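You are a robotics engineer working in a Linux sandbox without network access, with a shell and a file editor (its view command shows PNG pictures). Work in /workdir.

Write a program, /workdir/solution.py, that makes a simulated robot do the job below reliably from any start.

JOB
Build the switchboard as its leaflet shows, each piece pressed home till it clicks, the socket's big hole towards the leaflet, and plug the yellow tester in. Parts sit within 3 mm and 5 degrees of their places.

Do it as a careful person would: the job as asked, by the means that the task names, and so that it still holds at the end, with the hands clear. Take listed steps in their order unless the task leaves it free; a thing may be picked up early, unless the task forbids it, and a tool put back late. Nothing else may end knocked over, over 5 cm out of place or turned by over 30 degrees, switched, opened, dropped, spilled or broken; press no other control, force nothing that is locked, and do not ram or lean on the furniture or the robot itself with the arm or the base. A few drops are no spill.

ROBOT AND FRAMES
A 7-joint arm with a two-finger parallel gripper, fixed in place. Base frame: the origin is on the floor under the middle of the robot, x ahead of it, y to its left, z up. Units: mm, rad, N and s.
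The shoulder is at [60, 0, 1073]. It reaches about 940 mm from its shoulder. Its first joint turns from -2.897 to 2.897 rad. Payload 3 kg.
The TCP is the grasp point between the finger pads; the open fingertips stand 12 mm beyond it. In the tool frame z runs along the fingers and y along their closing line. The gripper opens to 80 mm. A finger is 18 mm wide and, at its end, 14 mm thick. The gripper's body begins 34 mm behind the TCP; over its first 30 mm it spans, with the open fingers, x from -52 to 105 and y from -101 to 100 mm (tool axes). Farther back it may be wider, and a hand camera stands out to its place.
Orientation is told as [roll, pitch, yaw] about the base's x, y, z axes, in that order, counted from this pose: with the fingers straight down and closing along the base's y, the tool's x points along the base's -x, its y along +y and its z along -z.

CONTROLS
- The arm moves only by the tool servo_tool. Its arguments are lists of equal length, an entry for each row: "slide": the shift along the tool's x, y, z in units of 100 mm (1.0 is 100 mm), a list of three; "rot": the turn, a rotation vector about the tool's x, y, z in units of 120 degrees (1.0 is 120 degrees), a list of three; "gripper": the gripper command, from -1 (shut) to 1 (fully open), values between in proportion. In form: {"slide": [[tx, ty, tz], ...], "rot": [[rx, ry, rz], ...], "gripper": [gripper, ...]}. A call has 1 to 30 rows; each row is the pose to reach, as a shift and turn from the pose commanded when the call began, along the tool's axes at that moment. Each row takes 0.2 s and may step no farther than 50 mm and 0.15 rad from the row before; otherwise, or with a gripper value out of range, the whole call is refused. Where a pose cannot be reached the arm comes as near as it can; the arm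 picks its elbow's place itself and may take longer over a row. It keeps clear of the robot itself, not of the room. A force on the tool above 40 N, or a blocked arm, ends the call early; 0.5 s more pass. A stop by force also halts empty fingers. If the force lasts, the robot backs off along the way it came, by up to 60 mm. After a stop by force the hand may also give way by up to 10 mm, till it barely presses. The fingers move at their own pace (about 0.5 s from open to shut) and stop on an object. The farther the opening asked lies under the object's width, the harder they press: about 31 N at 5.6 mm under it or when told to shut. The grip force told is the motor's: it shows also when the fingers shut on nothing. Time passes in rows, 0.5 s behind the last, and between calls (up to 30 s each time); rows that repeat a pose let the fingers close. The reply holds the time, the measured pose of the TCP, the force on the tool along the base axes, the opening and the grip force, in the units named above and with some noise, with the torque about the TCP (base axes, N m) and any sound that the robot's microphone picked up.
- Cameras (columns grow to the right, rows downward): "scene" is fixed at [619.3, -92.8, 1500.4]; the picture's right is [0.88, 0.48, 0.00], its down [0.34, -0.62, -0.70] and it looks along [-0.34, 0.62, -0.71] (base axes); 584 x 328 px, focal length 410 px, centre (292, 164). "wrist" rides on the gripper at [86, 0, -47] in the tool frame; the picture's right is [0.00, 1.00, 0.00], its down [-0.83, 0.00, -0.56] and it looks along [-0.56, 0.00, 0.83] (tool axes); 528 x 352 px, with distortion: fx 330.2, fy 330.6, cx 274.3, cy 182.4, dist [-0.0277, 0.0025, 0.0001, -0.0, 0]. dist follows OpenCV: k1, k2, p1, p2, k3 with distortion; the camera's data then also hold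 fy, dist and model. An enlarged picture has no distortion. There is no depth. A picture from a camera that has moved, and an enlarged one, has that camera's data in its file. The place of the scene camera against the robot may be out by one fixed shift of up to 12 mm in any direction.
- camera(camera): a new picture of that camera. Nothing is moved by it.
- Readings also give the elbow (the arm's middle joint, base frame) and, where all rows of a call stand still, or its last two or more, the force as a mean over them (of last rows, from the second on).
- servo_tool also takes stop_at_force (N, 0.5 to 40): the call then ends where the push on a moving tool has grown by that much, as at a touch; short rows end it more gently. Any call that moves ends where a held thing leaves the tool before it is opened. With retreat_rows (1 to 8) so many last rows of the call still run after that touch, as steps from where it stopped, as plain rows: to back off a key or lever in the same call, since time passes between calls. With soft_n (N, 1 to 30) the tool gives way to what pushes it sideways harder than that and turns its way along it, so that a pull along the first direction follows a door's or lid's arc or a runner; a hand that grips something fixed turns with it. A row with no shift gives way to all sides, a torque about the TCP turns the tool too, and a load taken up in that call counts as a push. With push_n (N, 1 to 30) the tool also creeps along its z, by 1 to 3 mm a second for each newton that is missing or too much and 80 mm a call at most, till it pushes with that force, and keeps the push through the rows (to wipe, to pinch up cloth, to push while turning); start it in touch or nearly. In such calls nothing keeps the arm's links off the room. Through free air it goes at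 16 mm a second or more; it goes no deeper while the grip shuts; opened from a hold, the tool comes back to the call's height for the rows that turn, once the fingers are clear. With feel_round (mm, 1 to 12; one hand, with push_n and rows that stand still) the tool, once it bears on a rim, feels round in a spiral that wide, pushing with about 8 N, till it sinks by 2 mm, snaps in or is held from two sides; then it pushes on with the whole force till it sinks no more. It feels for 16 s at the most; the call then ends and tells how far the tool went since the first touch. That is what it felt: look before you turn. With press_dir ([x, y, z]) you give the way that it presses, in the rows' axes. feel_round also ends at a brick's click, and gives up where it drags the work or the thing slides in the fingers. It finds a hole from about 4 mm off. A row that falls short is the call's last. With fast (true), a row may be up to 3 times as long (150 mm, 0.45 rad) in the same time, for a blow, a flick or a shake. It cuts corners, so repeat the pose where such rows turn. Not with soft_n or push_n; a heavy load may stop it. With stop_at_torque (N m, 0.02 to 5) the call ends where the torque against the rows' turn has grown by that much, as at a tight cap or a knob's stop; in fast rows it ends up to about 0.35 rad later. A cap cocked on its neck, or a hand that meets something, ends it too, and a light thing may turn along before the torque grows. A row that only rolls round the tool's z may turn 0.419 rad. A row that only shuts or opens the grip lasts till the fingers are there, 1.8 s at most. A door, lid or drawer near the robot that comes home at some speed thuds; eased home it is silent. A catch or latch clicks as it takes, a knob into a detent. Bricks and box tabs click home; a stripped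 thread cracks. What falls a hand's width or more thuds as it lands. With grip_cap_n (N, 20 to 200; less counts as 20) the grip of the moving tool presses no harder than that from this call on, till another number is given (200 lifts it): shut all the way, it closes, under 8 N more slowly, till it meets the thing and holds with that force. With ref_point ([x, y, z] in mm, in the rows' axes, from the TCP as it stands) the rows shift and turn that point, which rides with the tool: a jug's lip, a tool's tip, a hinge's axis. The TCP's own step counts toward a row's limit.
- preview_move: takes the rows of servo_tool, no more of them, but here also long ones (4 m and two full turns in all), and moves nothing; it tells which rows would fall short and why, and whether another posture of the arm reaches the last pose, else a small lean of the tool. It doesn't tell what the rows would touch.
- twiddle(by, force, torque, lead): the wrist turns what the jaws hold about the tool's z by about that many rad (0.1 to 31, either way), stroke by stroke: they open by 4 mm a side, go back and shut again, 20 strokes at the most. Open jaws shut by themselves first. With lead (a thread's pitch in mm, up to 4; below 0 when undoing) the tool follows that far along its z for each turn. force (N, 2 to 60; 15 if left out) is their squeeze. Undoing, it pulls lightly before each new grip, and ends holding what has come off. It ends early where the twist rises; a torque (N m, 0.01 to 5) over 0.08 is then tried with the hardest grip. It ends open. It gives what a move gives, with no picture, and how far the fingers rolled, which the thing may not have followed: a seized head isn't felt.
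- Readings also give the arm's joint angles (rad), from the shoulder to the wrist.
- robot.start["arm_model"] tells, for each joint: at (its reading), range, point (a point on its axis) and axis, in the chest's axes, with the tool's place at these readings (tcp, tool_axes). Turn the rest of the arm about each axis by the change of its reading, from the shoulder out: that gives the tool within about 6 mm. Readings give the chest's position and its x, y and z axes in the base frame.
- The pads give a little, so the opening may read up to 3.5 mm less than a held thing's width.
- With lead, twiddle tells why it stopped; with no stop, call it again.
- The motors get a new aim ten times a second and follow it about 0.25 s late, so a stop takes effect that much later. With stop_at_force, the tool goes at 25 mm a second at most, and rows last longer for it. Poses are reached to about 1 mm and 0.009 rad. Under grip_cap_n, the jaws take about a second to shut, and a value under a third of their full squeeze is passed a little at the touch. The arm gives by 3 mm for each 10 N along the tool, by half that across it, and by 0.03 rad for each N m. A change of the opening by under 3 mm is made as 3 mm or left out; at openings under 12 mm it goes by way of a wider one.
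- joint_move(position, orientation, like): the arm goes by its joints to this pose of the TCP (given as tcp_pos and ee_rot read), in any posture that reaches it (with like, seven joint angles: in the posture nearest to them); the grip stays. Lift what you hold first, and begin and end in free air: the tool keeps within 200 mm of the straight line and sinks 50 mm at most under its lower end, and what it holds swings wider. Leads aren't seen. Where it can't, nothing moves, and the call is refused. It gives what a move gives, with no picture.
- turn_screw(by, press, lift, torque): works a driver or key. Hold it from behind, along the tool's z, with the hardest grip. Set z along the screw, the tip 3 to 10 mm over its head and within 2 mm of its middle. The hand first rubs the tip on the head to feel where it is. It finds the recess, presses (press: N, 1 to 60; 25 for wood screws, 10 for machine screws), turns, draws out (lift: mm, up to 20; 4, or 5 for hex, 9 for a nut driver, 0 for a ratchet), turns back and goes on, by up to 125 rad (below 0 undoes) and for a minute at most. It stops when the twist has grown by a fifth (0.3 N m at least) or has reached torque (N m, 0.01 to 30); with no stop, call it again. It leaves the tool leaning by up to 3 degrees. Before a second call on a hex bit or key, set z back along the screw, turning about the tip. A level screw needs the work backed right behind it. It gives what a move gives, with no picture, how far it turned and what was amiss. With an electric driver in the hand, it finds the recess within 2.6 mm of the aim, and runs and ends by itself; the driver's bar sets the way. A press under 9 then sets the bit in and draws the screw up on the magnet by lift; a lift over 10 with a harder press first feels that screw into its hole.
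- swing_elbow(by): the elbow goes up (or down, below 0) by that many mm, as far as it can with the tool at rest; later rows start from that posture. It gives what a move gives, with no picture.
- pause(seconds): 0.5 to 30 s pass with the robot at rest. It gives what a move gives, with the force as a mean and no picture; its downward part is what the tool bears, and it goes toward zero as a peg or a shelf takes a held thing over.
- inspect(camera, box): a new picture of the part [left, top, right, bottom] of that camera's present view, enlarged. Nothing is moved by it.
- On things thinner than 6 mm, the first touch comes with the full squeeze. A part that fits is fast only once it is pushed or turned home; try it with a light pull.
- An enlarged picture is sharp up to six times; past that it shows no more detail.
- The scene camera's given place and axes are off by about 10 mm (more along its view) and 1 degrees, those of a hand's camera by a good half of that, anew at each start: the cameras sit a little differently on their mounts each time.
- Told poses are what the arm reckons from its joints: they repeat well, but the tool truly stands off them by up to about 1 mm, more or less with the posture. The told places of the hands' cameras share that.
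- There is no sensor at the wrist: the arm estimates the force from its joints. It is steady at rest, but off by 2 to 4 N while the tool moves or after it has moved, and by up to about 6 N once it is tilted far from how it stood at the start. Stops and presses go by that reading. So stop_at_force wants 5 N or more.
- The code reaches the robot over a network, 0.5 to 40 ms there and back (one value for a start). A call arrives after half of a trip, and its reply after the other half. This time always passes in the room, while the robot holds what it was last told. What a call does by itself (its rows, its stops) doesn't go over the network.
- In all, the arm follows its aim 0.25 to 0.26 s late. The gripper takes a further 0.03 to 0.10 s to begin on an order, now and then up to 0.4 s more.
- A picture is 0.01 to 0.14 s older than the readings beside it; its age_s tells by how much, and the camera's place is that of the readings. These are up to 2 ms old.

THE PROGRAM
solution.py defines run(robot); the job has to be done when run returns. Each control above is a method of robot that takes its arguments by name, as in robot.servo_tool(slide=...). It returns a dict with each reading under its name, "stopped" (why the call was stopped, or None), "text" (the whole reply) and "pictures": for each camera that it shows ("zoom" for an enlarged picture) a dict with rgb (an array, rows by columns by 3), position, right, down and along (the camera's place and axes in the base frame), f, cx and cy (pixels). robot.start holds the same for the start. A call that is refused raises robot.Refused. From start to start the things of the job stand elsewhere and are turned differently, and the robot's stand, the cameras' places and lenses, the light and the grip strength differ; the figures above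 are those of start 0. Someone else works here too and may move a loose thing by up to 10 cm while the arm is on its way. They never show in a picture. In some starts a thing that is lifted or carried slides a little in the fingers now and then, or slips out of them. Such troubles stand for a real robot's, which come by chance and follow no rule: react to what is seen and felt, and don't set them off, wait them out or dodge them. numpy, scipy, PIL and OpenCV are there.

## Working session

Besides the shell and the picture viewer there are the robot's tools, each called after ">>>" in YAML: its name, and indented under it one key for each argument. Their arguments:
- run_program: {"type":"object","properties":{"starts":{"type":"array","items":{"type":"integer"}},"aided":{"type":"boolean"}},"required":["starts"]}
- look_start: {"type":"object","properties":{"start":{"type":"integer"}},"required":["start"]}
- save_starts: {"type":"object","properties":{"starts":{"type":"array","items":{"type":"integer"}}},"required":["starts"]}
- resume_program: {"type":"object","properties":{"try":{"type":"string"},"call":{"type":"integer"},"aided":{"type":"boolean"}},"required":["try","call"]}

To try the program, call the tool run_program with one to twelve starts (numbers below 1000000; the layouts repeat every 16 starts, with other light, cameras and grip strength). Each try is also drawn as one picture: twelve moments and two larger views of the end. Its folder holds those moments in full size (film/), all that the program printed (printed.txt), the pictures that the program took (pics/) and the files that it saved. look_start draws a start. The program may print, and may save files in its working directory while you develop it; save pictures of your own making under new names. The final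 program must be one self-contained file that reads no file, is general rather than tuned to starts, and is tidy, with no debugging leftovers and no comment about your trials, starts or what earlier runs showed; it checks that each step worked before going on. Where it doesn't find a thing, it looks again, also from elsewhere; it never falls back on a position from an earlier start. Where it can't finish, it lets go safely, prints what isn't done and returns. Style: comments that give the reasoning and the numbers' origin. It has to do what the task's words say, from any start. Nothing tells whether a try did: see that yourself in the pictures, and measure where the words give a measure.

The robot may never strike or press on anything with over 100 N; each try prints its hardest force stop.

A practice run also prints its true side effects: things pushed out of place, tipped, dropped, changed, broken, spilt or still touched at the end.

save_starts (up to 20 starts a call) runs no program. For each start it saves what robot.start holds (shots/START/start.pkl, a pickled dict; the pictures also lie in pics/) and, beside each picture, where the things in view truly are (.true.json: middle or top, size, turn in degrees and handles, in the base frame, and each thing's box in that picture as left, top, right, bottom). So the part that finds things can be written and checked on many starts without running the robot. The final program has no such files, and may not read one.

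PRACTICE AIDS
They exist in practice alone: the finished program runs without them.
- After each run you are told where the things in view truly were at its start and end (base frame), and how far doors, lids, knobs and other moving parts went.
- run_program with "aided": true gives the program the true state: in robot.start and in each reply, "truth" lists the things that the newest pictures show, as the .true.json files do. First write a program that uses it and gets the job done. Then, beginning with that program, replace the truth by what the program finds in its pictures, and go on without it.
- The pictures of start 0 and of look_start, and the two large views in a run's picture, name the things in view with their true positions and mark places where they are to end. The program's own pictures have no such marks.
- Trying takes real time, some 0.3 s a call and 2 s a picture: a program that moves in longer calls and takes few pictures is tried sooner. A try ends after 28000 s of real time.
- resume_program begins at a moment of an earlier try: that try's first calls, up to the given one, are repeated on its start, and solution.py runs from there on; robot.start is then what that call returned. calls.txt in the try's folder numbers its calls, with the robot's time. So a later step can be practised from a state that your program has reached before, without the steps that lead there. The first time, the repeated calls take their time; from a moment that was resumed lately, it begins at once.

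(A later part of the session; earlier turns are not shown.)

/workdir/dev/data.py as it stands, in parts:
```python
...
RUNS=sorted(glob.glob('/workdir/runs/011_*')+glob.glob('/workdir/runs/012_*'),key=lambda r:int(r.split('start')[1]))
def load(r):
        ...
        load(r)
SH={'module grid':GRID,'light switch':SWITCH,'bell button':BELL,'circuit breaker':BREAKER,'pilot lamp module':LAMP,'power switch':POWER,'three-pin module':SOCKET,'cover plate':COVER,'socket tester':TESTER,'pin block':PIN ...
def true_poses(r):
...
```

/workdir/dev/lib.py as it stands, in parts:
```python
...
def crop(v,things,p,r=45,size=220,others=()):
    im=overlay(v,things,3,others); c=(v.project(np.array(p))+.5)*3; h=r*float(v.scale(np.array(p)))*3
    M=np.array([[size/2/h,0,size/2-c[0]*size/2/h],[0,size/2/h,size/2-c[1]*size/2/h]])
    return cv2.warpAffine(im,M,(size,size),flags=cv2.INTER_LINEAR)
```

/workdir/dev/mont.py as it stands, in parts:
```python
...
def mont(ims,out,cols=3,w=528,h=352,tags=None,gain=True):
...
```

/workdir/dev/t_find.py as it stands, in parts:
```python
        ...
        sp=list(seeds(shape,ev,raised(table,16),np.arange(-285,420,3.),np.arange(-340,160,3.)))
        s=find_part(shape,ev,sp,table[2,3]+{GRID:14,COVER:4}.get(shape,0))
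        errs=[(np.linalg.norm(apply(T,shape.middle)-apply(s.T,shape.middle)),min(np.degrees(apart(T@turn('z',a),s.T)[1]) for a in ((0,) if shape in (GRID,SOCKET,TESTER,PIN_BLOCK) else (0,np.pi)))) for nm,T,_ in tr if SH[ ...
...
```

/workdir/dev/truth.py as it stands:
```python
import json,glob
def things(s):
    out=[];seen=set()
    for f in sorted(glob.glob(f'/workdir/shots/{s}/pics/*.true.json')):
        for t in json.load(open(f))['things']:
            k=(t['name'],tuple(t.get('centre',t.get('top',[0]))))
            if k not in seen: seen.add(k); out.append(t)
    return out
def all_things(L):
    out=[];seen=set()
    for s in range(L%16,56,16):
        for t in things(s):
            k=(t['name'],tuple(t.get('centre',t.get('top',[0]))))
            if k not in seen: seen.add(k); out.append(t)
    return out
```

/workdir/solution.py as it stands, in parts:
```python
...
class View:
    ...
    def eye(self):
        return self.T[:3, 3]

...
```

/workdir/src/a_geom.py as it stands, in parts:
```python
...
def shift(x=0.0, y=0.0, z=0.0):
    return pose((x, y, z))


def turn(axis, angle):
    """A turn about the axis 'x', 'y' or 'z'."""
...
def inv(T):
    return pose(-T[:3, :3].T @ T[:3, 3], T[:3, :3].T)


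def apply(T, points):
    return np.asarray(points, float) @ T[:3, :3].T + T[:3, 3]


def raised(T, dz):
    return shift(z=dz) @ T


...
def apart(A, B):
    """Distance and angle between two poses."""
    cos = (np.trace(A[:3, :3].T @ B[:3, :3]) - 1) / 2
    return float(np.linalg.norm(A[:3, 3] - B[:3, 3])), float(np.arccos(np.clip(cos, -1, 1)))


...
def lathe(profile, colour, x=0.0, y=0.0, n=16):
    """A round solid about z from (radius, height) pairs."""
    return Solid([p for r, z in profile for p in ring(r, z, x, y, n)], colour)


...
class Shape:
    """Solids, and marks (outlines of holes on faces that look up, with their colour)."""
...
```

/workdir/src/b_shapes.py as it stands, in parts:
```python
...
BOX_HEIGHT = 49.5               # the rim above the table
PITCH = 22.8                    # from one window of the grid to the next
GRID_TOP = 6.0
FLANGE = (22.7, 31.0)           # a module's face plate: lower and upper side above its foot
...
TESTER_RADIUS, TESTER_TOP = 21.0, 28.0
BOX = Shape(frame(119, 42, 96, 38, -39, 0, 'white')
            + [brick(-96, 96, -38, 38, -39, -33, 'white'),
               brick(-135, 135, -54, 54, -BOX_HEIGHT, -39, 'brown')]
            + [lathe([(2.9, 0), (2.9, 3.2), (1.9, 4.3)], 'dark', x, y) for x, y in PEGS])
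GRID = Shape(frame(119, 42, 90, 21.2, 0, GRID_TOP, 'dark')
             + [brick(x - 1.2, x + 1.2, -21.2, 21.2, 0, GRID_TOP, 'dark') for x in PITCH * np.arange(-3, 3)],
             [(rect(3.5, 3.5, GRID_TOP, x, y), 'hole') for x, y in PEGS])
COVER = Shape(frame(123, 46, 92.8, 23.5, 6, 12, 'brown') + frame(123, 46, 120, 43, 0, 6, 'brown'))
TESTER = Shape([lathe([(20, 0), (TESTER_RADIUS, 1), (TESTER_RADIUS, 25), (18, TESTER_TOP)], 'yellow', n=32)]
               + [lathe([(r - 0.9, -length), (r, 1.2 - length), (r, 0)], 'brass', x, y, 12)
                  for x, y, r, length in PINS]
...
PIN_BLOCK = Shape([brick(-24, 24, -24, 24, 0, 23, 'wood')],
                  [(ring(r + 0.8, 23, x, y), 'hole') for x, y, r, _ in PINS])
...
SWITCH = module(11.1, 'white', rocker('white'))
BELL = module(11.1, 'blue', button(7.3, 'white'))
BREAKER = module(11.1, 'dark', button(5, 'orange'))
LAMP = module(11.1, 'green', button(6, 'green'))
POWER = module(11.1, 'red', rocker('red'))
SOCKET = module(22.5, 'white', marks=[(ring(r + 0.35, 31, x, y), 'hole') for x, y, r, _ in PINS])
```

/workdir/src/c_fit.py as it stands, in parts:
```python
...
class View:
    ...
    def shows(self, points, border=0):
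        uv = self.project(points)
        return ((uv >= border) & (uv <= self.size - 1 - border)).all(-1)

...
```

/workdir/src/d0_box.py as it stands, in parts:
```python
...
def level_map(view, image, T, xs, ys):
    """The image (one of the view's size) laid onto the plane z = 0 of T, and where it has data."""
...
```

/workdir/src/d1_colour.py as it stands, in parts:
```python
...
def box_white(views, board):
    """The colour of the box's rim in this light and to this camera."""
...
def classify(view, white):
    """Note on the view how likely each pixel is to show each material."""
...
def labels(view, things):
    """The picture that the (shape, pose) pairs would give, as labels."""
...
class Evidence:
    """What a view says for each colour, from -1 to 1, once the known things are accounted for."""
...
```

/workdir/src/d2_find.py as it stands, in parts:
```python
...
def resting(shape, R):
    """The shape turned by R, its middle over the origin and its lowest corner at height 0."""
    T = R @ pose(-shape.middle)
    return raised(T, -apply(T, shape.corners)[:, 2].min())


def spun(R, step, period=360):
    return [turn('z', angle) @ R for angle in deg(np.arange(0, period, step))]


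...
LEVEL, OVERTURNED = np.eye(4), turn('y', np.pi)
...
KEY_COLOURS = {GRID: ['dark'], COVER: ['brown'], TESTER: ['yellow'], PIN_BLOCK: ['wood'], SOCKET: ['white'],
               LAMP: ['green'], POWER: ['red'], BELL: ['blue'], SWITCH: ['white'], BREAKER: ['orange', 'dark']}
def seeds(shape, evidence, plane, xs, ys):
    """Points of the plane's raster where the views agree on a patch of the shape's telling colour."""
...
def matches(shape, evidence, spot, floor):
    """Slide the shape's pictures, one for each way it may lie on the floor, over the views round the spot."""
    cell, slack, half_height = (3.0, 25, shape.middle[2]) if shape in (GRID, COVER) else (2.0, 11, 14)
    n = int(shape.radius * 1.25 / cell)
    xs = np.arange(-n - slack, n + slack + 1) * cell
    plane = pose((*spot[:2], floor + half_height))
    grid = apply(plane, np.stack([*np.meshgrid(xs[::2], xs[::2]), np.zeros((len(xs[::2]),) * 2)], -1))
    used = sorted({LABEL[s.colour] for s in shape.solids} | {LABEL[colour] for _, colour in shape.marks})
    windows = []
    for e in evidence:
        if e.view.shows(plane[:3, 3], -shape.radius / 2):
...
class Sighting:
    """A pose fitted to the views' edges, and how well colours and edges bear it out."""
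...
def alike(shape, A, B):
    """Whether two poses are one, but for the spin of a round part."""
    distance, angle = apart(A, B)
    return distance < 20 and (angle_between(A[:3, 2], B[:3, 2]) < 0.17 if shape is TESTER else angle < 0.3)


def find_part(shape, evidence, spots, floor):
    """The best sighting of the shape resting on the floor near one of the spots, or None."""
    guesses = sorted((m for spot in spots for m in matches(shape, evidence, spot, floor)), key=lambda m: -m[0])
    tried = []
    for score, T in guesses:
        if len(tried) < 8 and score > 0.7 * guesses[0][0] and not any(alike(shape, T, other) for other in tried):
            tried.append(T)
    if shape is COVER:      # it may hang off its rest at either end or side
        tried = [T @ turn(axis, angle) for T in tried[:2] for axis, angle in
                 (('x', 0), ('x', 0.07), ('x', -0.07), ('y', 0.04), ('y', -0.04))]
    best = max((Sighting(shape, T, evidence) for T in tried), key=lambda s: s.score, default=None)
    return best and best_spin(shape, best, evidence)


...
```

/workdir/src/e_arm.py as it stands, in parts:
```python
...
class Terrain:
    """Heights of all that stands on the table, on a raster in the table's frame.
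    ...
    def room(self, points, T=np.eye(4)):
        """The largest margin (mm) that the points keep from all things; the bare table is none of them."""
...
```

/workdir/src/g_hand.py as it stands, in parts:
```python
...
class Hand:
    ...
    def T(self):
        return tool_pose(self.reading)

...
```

View /tmp/b.png

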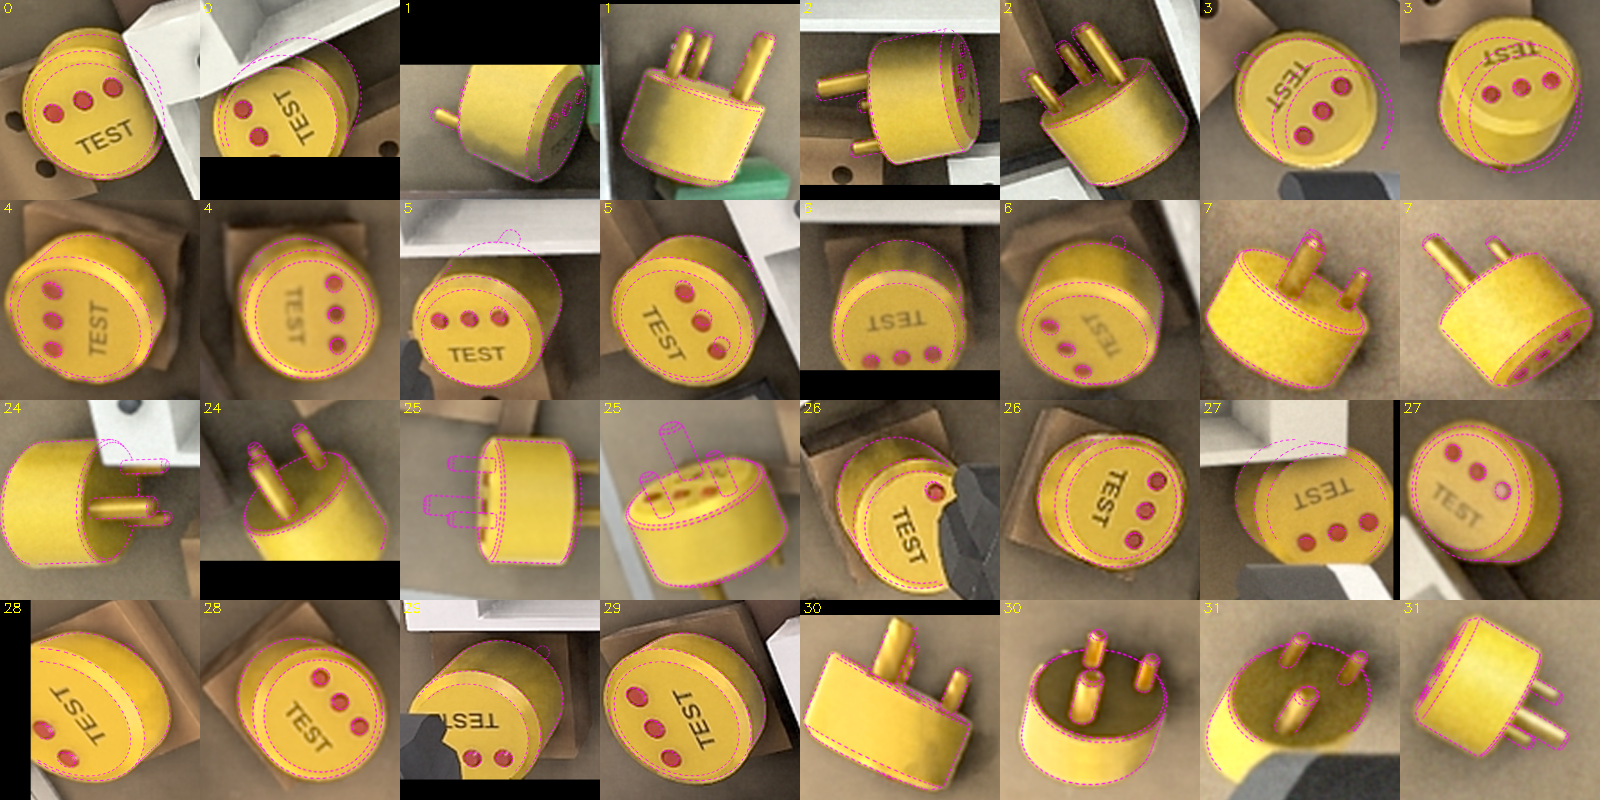

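```bash
cd /workdir; python - <<'E'
p='/workdir/src/b_shapes.py'
s=open(p).read()
s=s.replace("""TESTER = Shape([lathe([(20, 0), (TESTER_RADIUS, 1), (TESTER_RADIUS, 25), (18, TESTER_TOP)], 'yellow', n=32)]
""","""TESTER_BODY = Shape([lathe([(20, 0), (TESTER_RADIUS, 1), (TESTER_RADIUS, 25), (18, TESTER_TOP)], 'yellow', n=32)], step=2)
TESTER = Shape(TESTER_BODY.solids
""")
open(p,'w').write(s)
p='/workdir/src/d2_find.py'
s=open(p).read()
i=s.index("    best = max((Sighting(shape, T, evidence) for T in tried)")
s=s[:i]+'''    if shape is TESTER:     # first its round body, then which end has the pins and how it is spun
        bodies = sorted((Sighting(TESTER_BODY, T, evidence) for T in tried), key=lambda s: -s.score)[:2]
        tried = [body.T @ flip @ spin for body in bodies for spin in spun(LEVEL, 12)
                 for flip in (LEVEL, shift(z=TESTER_TOP) @ OVERTURNED)]
        tried = sorted(tried, key=lambda T: -Sighting(shape, T, evidence, reaches=()).weight)[:8]
    best = max((Sighting(shape, T, evidence) for T in tried), key=lambda s: s.score, default=None)
    if best and shape is not TESTER:    # only small features tell the spins apart, so each gets its own fit
        spins = spun(LEVEL, 90 if shape is SOCKET else 180)
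        best = max((Sighting(shape, best.T @ spin, evidence, reaches=(2.5, 1.5, 1)) for spin in spins), key=lambda s: s.score)
    return best
'''
s=s.replace("return distance < 20 and (","return distance < 8 and (")
open(p,'w').write(s)
E
cat > /tmp/t.py <<'E'
import sys; sys.path.insert(0,'/workdir/dev')
from data import *
ims=[];tags=[]
for k,nm in ((7,'module grid'),(11,'module grid'),(1,'cover plate'),(15,'cover plate'),(11,'cover plate'),(10,'cover plate')):
    r=RUNS[k]; n,views,B,lens=load(r); T=dict(pickle.load(open(r+'/found.pkl','rb')))[nm]; s=SH[nm]; p=apply(T,s.middle)
    Tt=[t for a,t,_ in true_poses(r) if a==nm][0]; print(n,nm,p,apply(Tt,s.middle),T[:3,2],Tt[:3,2])
    vs=sorted([v for v in views if v.shows(p,20)],key=lambda v:-v.shows(apply(T,s.corners)).mean())
    ims+=([crop(v,[(s,T)],p,140,400) for v in vs]+[np.zeros((220,220,3),np.uint8)]*6)[:2]; tags+=[n,n]
mont(ims,'/tmp/b.png',cols=4,w=400,h=400,gain=False,tags=tags)
E
python /tmp/t.py
```

```text
7 module grid [702.492 499.835 739.063] [693.35  500.076 738.652] [-0.003  0.002  1.   ] [-0.     0.001  1.   ]
27 module grid [337.421 717.512 736.389] [330.895 710.914 736.423] [-0.001  0.001  1.   ] [-0.003 -0.     1.   ]
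1 cover plate [ 637.085 -171.011  730.042] [ 636.955 -170.086  726.353] [0.002 0.009 1.   ] [ 0.003 -0.078  0.997]
31 cover plate [586.332 422.471 732.916] [587.067 423.748 728.911] [-0.006  0.003  1.   ] [ 0.055 -0.057  0.997]
27 cover plate [652.459 291.459 733.412] [652.948 292.293 728.763] [-0.019 -0.     1.   ] [ 0.049 -0.049  0.998]
26 cover plate [657.065 -63.415 731.518] [657.01  -67.415 730.966] [-0.087 -0.008  0.996] [-0.084 -0.01   0.996]
```

View /tmp/b.png

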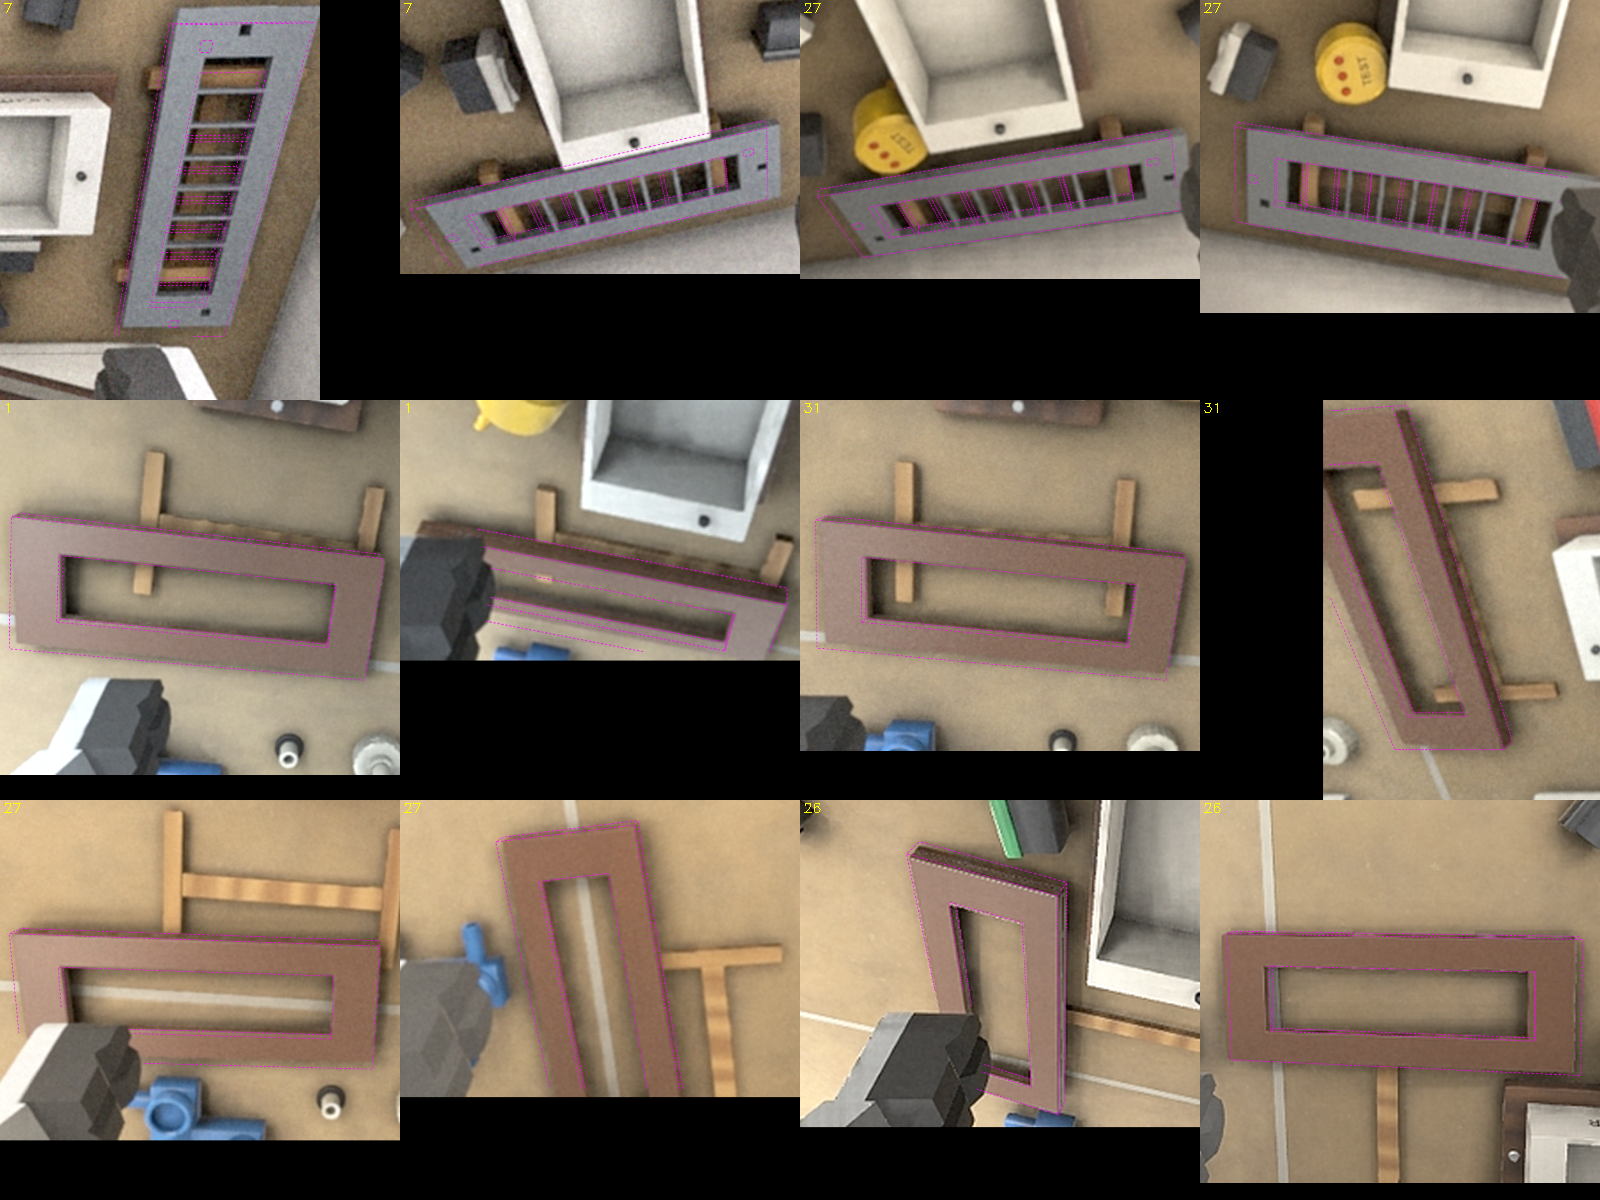

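```bash
cd /workdir; python - <<'E'
p='/workdir/src/d2_find.py'
s=open(p).read()
s=s.replace("(3.0, 25, shape.middle[2])","(3.0, 40, shape.middle[2])")
s=s.replace('''    if shape is COVER:      # it may hang off its rest at either end or side
        tried = [T @ turn(axis, angle) for T in tried[:2] for axis, angle in
                 (('x', 0), ('x', 0.07), ('x', -0.07), ('y', 0.04), ('y', -0.04))]
''','''    if shape is COVER:      # it lies on its rest, or hangs off it at either end or side
        hanging = [raised(resting(shape, turn(axis, angle)), -REST_HEIGHT[COVER] - dz) for dz in (0, 2)
                   for axis, angle in (('x', 0), ('x', 0.07), ('x', -0.07), ('y', 0.04), ('y', -0.04))]
        tried = tried[:2] + [T @ other for T in tried[:1] for other in hanging]
''')
open(p,'w').write(s)
p='/workdir/src/b_shapes.py'
s=open(p).read()
s=s.replace("TESTER_BODY = Shape","REST_HEIGHT = {GRID: 14.0, COVER: 6.0}      # the wooden rests that these two come on\nTESTER_BODY = Shape")
open(p,'w').write(s)
E
sed -i 's/{GRID:14,COVER:4}/REST_HEIGHT/' dev/t_find.py
cat > src/f_scene.py <<'E'


# ======================================================================
# What is where
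# ======================================================================
class Part:
    """One loose thing: its shape, where it belongs on the board, and where it was last seen."""

    def __init__(self, name, shape, seat=None):
        self.name, self.shape, self.seat = name, shape, seat
        self.T = None
        self.mounted = False

    @property
    def middle(self):
        return apply(self.T, self.shape.middle)


def kit():
    """The parts in the leaflet's order; the slots run from the LIGHTS end, the socket takes two."""
    modules = [('first light switch', SWITCH), ('second light switch', SWITCH), ('bell button', BELL),
               ('circuit breaker', BREAKER), ('pilot lamp', LAMP), ('power switch', POWER)]
    foot = GRID_TOP - FLANGE[0]
    return ([Part('grid', GRID, np.eye(4))]
            + [Part(name, shape, shift((k - 3.5) * PITCH, 0, foot)) for k, (name, shape) in enumerate(modules)]
            + [Part('socket', SOCKET, shift(3 * PITCH, 0, foot)), Part('cover', COVER, np.eye(4)),
               Part('tester', TESTER, shift(3 * PITCH, 0, foot + FLANGE[1]))])


class Scene:
    """The board, the parts, the walls and a map of all else that stands on the table."""
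    LEAFLET_SLOPE = 265 / 193           # its height over its depth
    UNKNOWN = 60.0                      # the height allowed for what is no part of the kit

    def __init__(self, board):
        self.board = board
        self.parts = kit()
        self.block = Part('pin block', PIN_BLOCK)
        self.white = None
        self.rest = None                # the middle of the higher of the two rests
        # Till the table has been mapped, keep over the box and the way to it.
        self.wall, self.leaflet = -260.0, 140.0
        self.clutter = np.full((len(Terrain.YS), len(Terrain.XS)), 75, np.float32)

    @property
    def table(self):
        return raised(self.board, -BOX_HEIGHT)

    def things(self, without=()):
        """The (shape, pose) pairs of the box and of the parts whose places are known."""
        return [(BOX, self.board)] + [(part.shape, part.T) for part in self.parts + [self.block]
                                      if part.T is not None and part not in without]

    def terrain(self, without=(), extra=()):
        x, y = np.meshgrid(Terrain.XS, Terrain.YS)
        heights = np.where(y > self.leaflet, np.maximum(self.clutter, (y - self.leaflet) * self.LEAFLET_SLOPE + 5),
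                           self.clutter)
        heights[(x < self.wall) | (y > self.leaflet + 195)] = 2000
        return Terrain(self.table, heights.astype(np.float32), self.things(without) + list(extra))

    def evidence(self, views, without=()):
        return [Evidence(view, self.things(without)) for view in views]

    def _flat(self, view, image):
        flat, valid = level_map(view, np.float32(image), self.table, Terrain.XS, Terrain.YS)
        return flat, valid & (level_map(view, np.uint8(view.covered), self.table, Terrain.XS, Terrain.YS)[0] == 0)

    def find_walls(self, views):
        """The wall and the leaflet begin where no view shows table any more."""
        table = np.max([np.prod(self._flat(view, view.odds[LABEL['table']]), axis=0) for view in views], axis=0) > 0.6
        columns = table[(Terrain.YS > -300) & (Terrain.YS < 150)].mean(0) > 0.15
        rows = table[:, np.abs(Terrain.XS) < 120].mean(1) > 0.15
        self.wall, self.leaflet = Terrain.XS[columns].min(), Terrain.YS[rows & (Terrain.YS < 250)].max()

    def locate(self, part, views, near=None):
        """Look for the part in the views, all over the table or only near a point."""
        evidence = self.evidence(views, [part])
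        xs, ys = np.arange(self.wall + 10, 460, 3.0), np.arange(-360, self.leaflet - 8, 3.0)
        floor = self.table[2, 3] + REST_HEIGHT.get(part.shape, 0)
        spots = [near] if near is not None else list(seeds(part.shape, evidence, raised(self.table, 16), xs, ys))
        best = find_part(part.shape, evidence, spots, floor)
        return best if best and best.sound else None

    def locate_all(self, views):
        """Big and strongly coloured parts first: what they explain can't be taken for another."""
        loose = sorted((part for part in self.parts + [self.block] if not part.mounted),
                       key=lambda part: list(KEY_COLOURS).index(part.shape))
        for part in loose:
            part.T = None
        for part in loose:
            sighting = self.locate(part, views)
            part.T = sighting and sighting.T
        if self.rest is None and self.parts[0].T is not None:
            self.rest = apply(inv(self.table), self.parts[0].middle)

    def map_clutter(self, views):
        """Heights for what is neither bare table nor a known thing."""
        votes, hidden_by_known = [], False
        for view in views:
            known = cv2.dilate(np.uint8(labels(view, self.things()) != NOTHING), np.ones((5, 5)))
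            known, valid = self._flat(view, known)
            hidden_by_known |= valid & (known > 0)
            # Near the brown cover and base, the table takes on their glow and looks like wood.
            groups = [('table',), ('wood', 'orange', 'brown'), ('white',), tuple(MATERIALS)]
            votes.append([cv2.blur(self._flat(view, sum(view.odds[LABEL[name]] for name in group))[0], (3, 3))
                          * (valid & (known == 0)) for group in groups])
        table, wood, white, seen = np.max(votes, axis=0)
        # The tape across the table is white but flat.
        across = (Terrain.YS > -300) & (Terrain.YS < self.leaflet)
        tape = ndimage.binary_dilation((white[across] > 0.3).sum(0) > 0.5 * (seen[across] > 0.5).sum(0) + 30, iterations=3)
        bare = (table > 0.45) | ((seen < 0.5) & hidden_by_known) | (tape & (white + table > 0.4))
        low = ndimage.binary_opening(~bare, np.ones((4, 4)))
        tall = ndimage.binary_opening(low & (table + wood < 0.6), np.ones((6, 6)))
        x, y = np.meshgrid(Terrain.XS, Terrain.YS)
        by_grid = np.hypot(x - self.rest[0], y - self.rest[1]) < 105 if self.rest is not None else True
        wooden = np.where(by_grid, REST_HEIGHT[GRID], REST_HEIGHT[COVER])
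        self.clutter = np.where(tall, self.UNKNOWN, np.where(low, wooden, Terrain.BARE)).astype(np.float32)
E
cat > dev/t_scene.py <<'E'
from data import *
import time
NM={v:k for k,v in SH.items()}
sel=[int(a) for a in sys.argv[1:]]
def hmap(t):
    h=t.heights; im=cv2.applyColorMap(np.uint8(np.clip(h,0,80)*3+15),cv2.COLORMAP_TURBO)[...,::-1].copy(); im[h<-10]=255
    return im[(Terrain.YS>-380)&(Terrain.YS<210)][:,(Terrain.XS>-340)&(Terrain.XS<480)][::-1]
if __name__=='__main__':
  for r in RUNS:
    n,views,B,lens=load(r)
    if sel and n not in sel: continue
    t0=time.time(); S=Scene(B); S.white=box_white(views,B)
    for v in views: classify(v,S.white)
    S.find_walls(views); S.locate_all(views); S.map_clutter(views); line=f'{n}: wall {S.wall} leaf {S.leaflet} '
    tr=true_poses(r)
    for p in S.parts+[S.block]:
        if p.T is None: line+=f'NO {p.name} '; continue
        shape=p.shape
        errs=[(np.linalg.norm(apply(T,shape.middle)-p.middle),min(np.degrees(apart(T@turn('z',a),p.T)[1]) for a in ((0,) if shape in (GRID,SOCKET,TESTER,PIN_BLOCK) else (0,np.pi)))) for nm,T,_ in tr if SH[nm] is shape]
        e=min(errs) if errs else (0,0)
        if e[0]>3 or e[1]>6: line+=f'{p.name} {e[0]:.0f}mm {e[1]:.0f}d; '
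    print(line,round(time.time()-t0))
    cv2.imwrite(r+'/map.png',hmap(S.terrain()))
    pickle.dump([(NM[p.shape],p.T) for p in S.parts+[S.block]],open(r+'/found.pkl','wb'))
    pickle.dump((S.wall,S.leaflet,S.clutter,S.rest),open(r+'/room.pkl','wb'))
E
export OMP_NUM_THREADS=1 OPENBLAS_NUM_THREADS=1; python dev/t_scene.py 0 1 2 3 4 5 6 7 > /tmp/o1 & python dev/t_scene.py 24 25 26 27 28 29 30 31 > /tmp/o2; wait; cat /tmp/o1 /tmp/o2
cat > dev/maps.py <<'E'
from data import *
mont([cv2.imread(r+'/map.png') for r in RUNS],'/tmp/a.png',cols=4,w=440,h=318,gain=False,tags=[r[-7:] for r in RUNS])
E
python dev/maps.py
```

```text
0: wall -299.5 leaf 168.5  16
1: wall -299.5 leaf 170.0 tester 1mm 11d;  16
2: wall -299.5 leaf 179.0 tester 1mm 117d;  17
3: wall -298.0 leaf 185.0 tester 9mm 134d;  16
4: wall -299.5 leaf 168.5 NO pin block  15
5: wall -299.5 leaf 164.0  16
6: wall -299.5 leaf 171.5 NO pin block  16
7: wall -301.0 leaf 176.0  16
24: wall -299.5 leaf 176.0 tester 1mm 23d;  15
25: wall -298.0 leaf 174.5 tester 12mm 105d;  14
26: wall -299.5 leaf 186.5 grid 4mm 1d; NO pin block  15
27: wall -299.5 leaf 185.0 NO circuit breaker  17
28: wall -299.5 leaf 176.0  15
29: wall -299.5 leaf 182.0 NO pin block  15
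30: wall -299.5 leaf 176.0  16
31: wall -298.0 leaf 174.5  15
```

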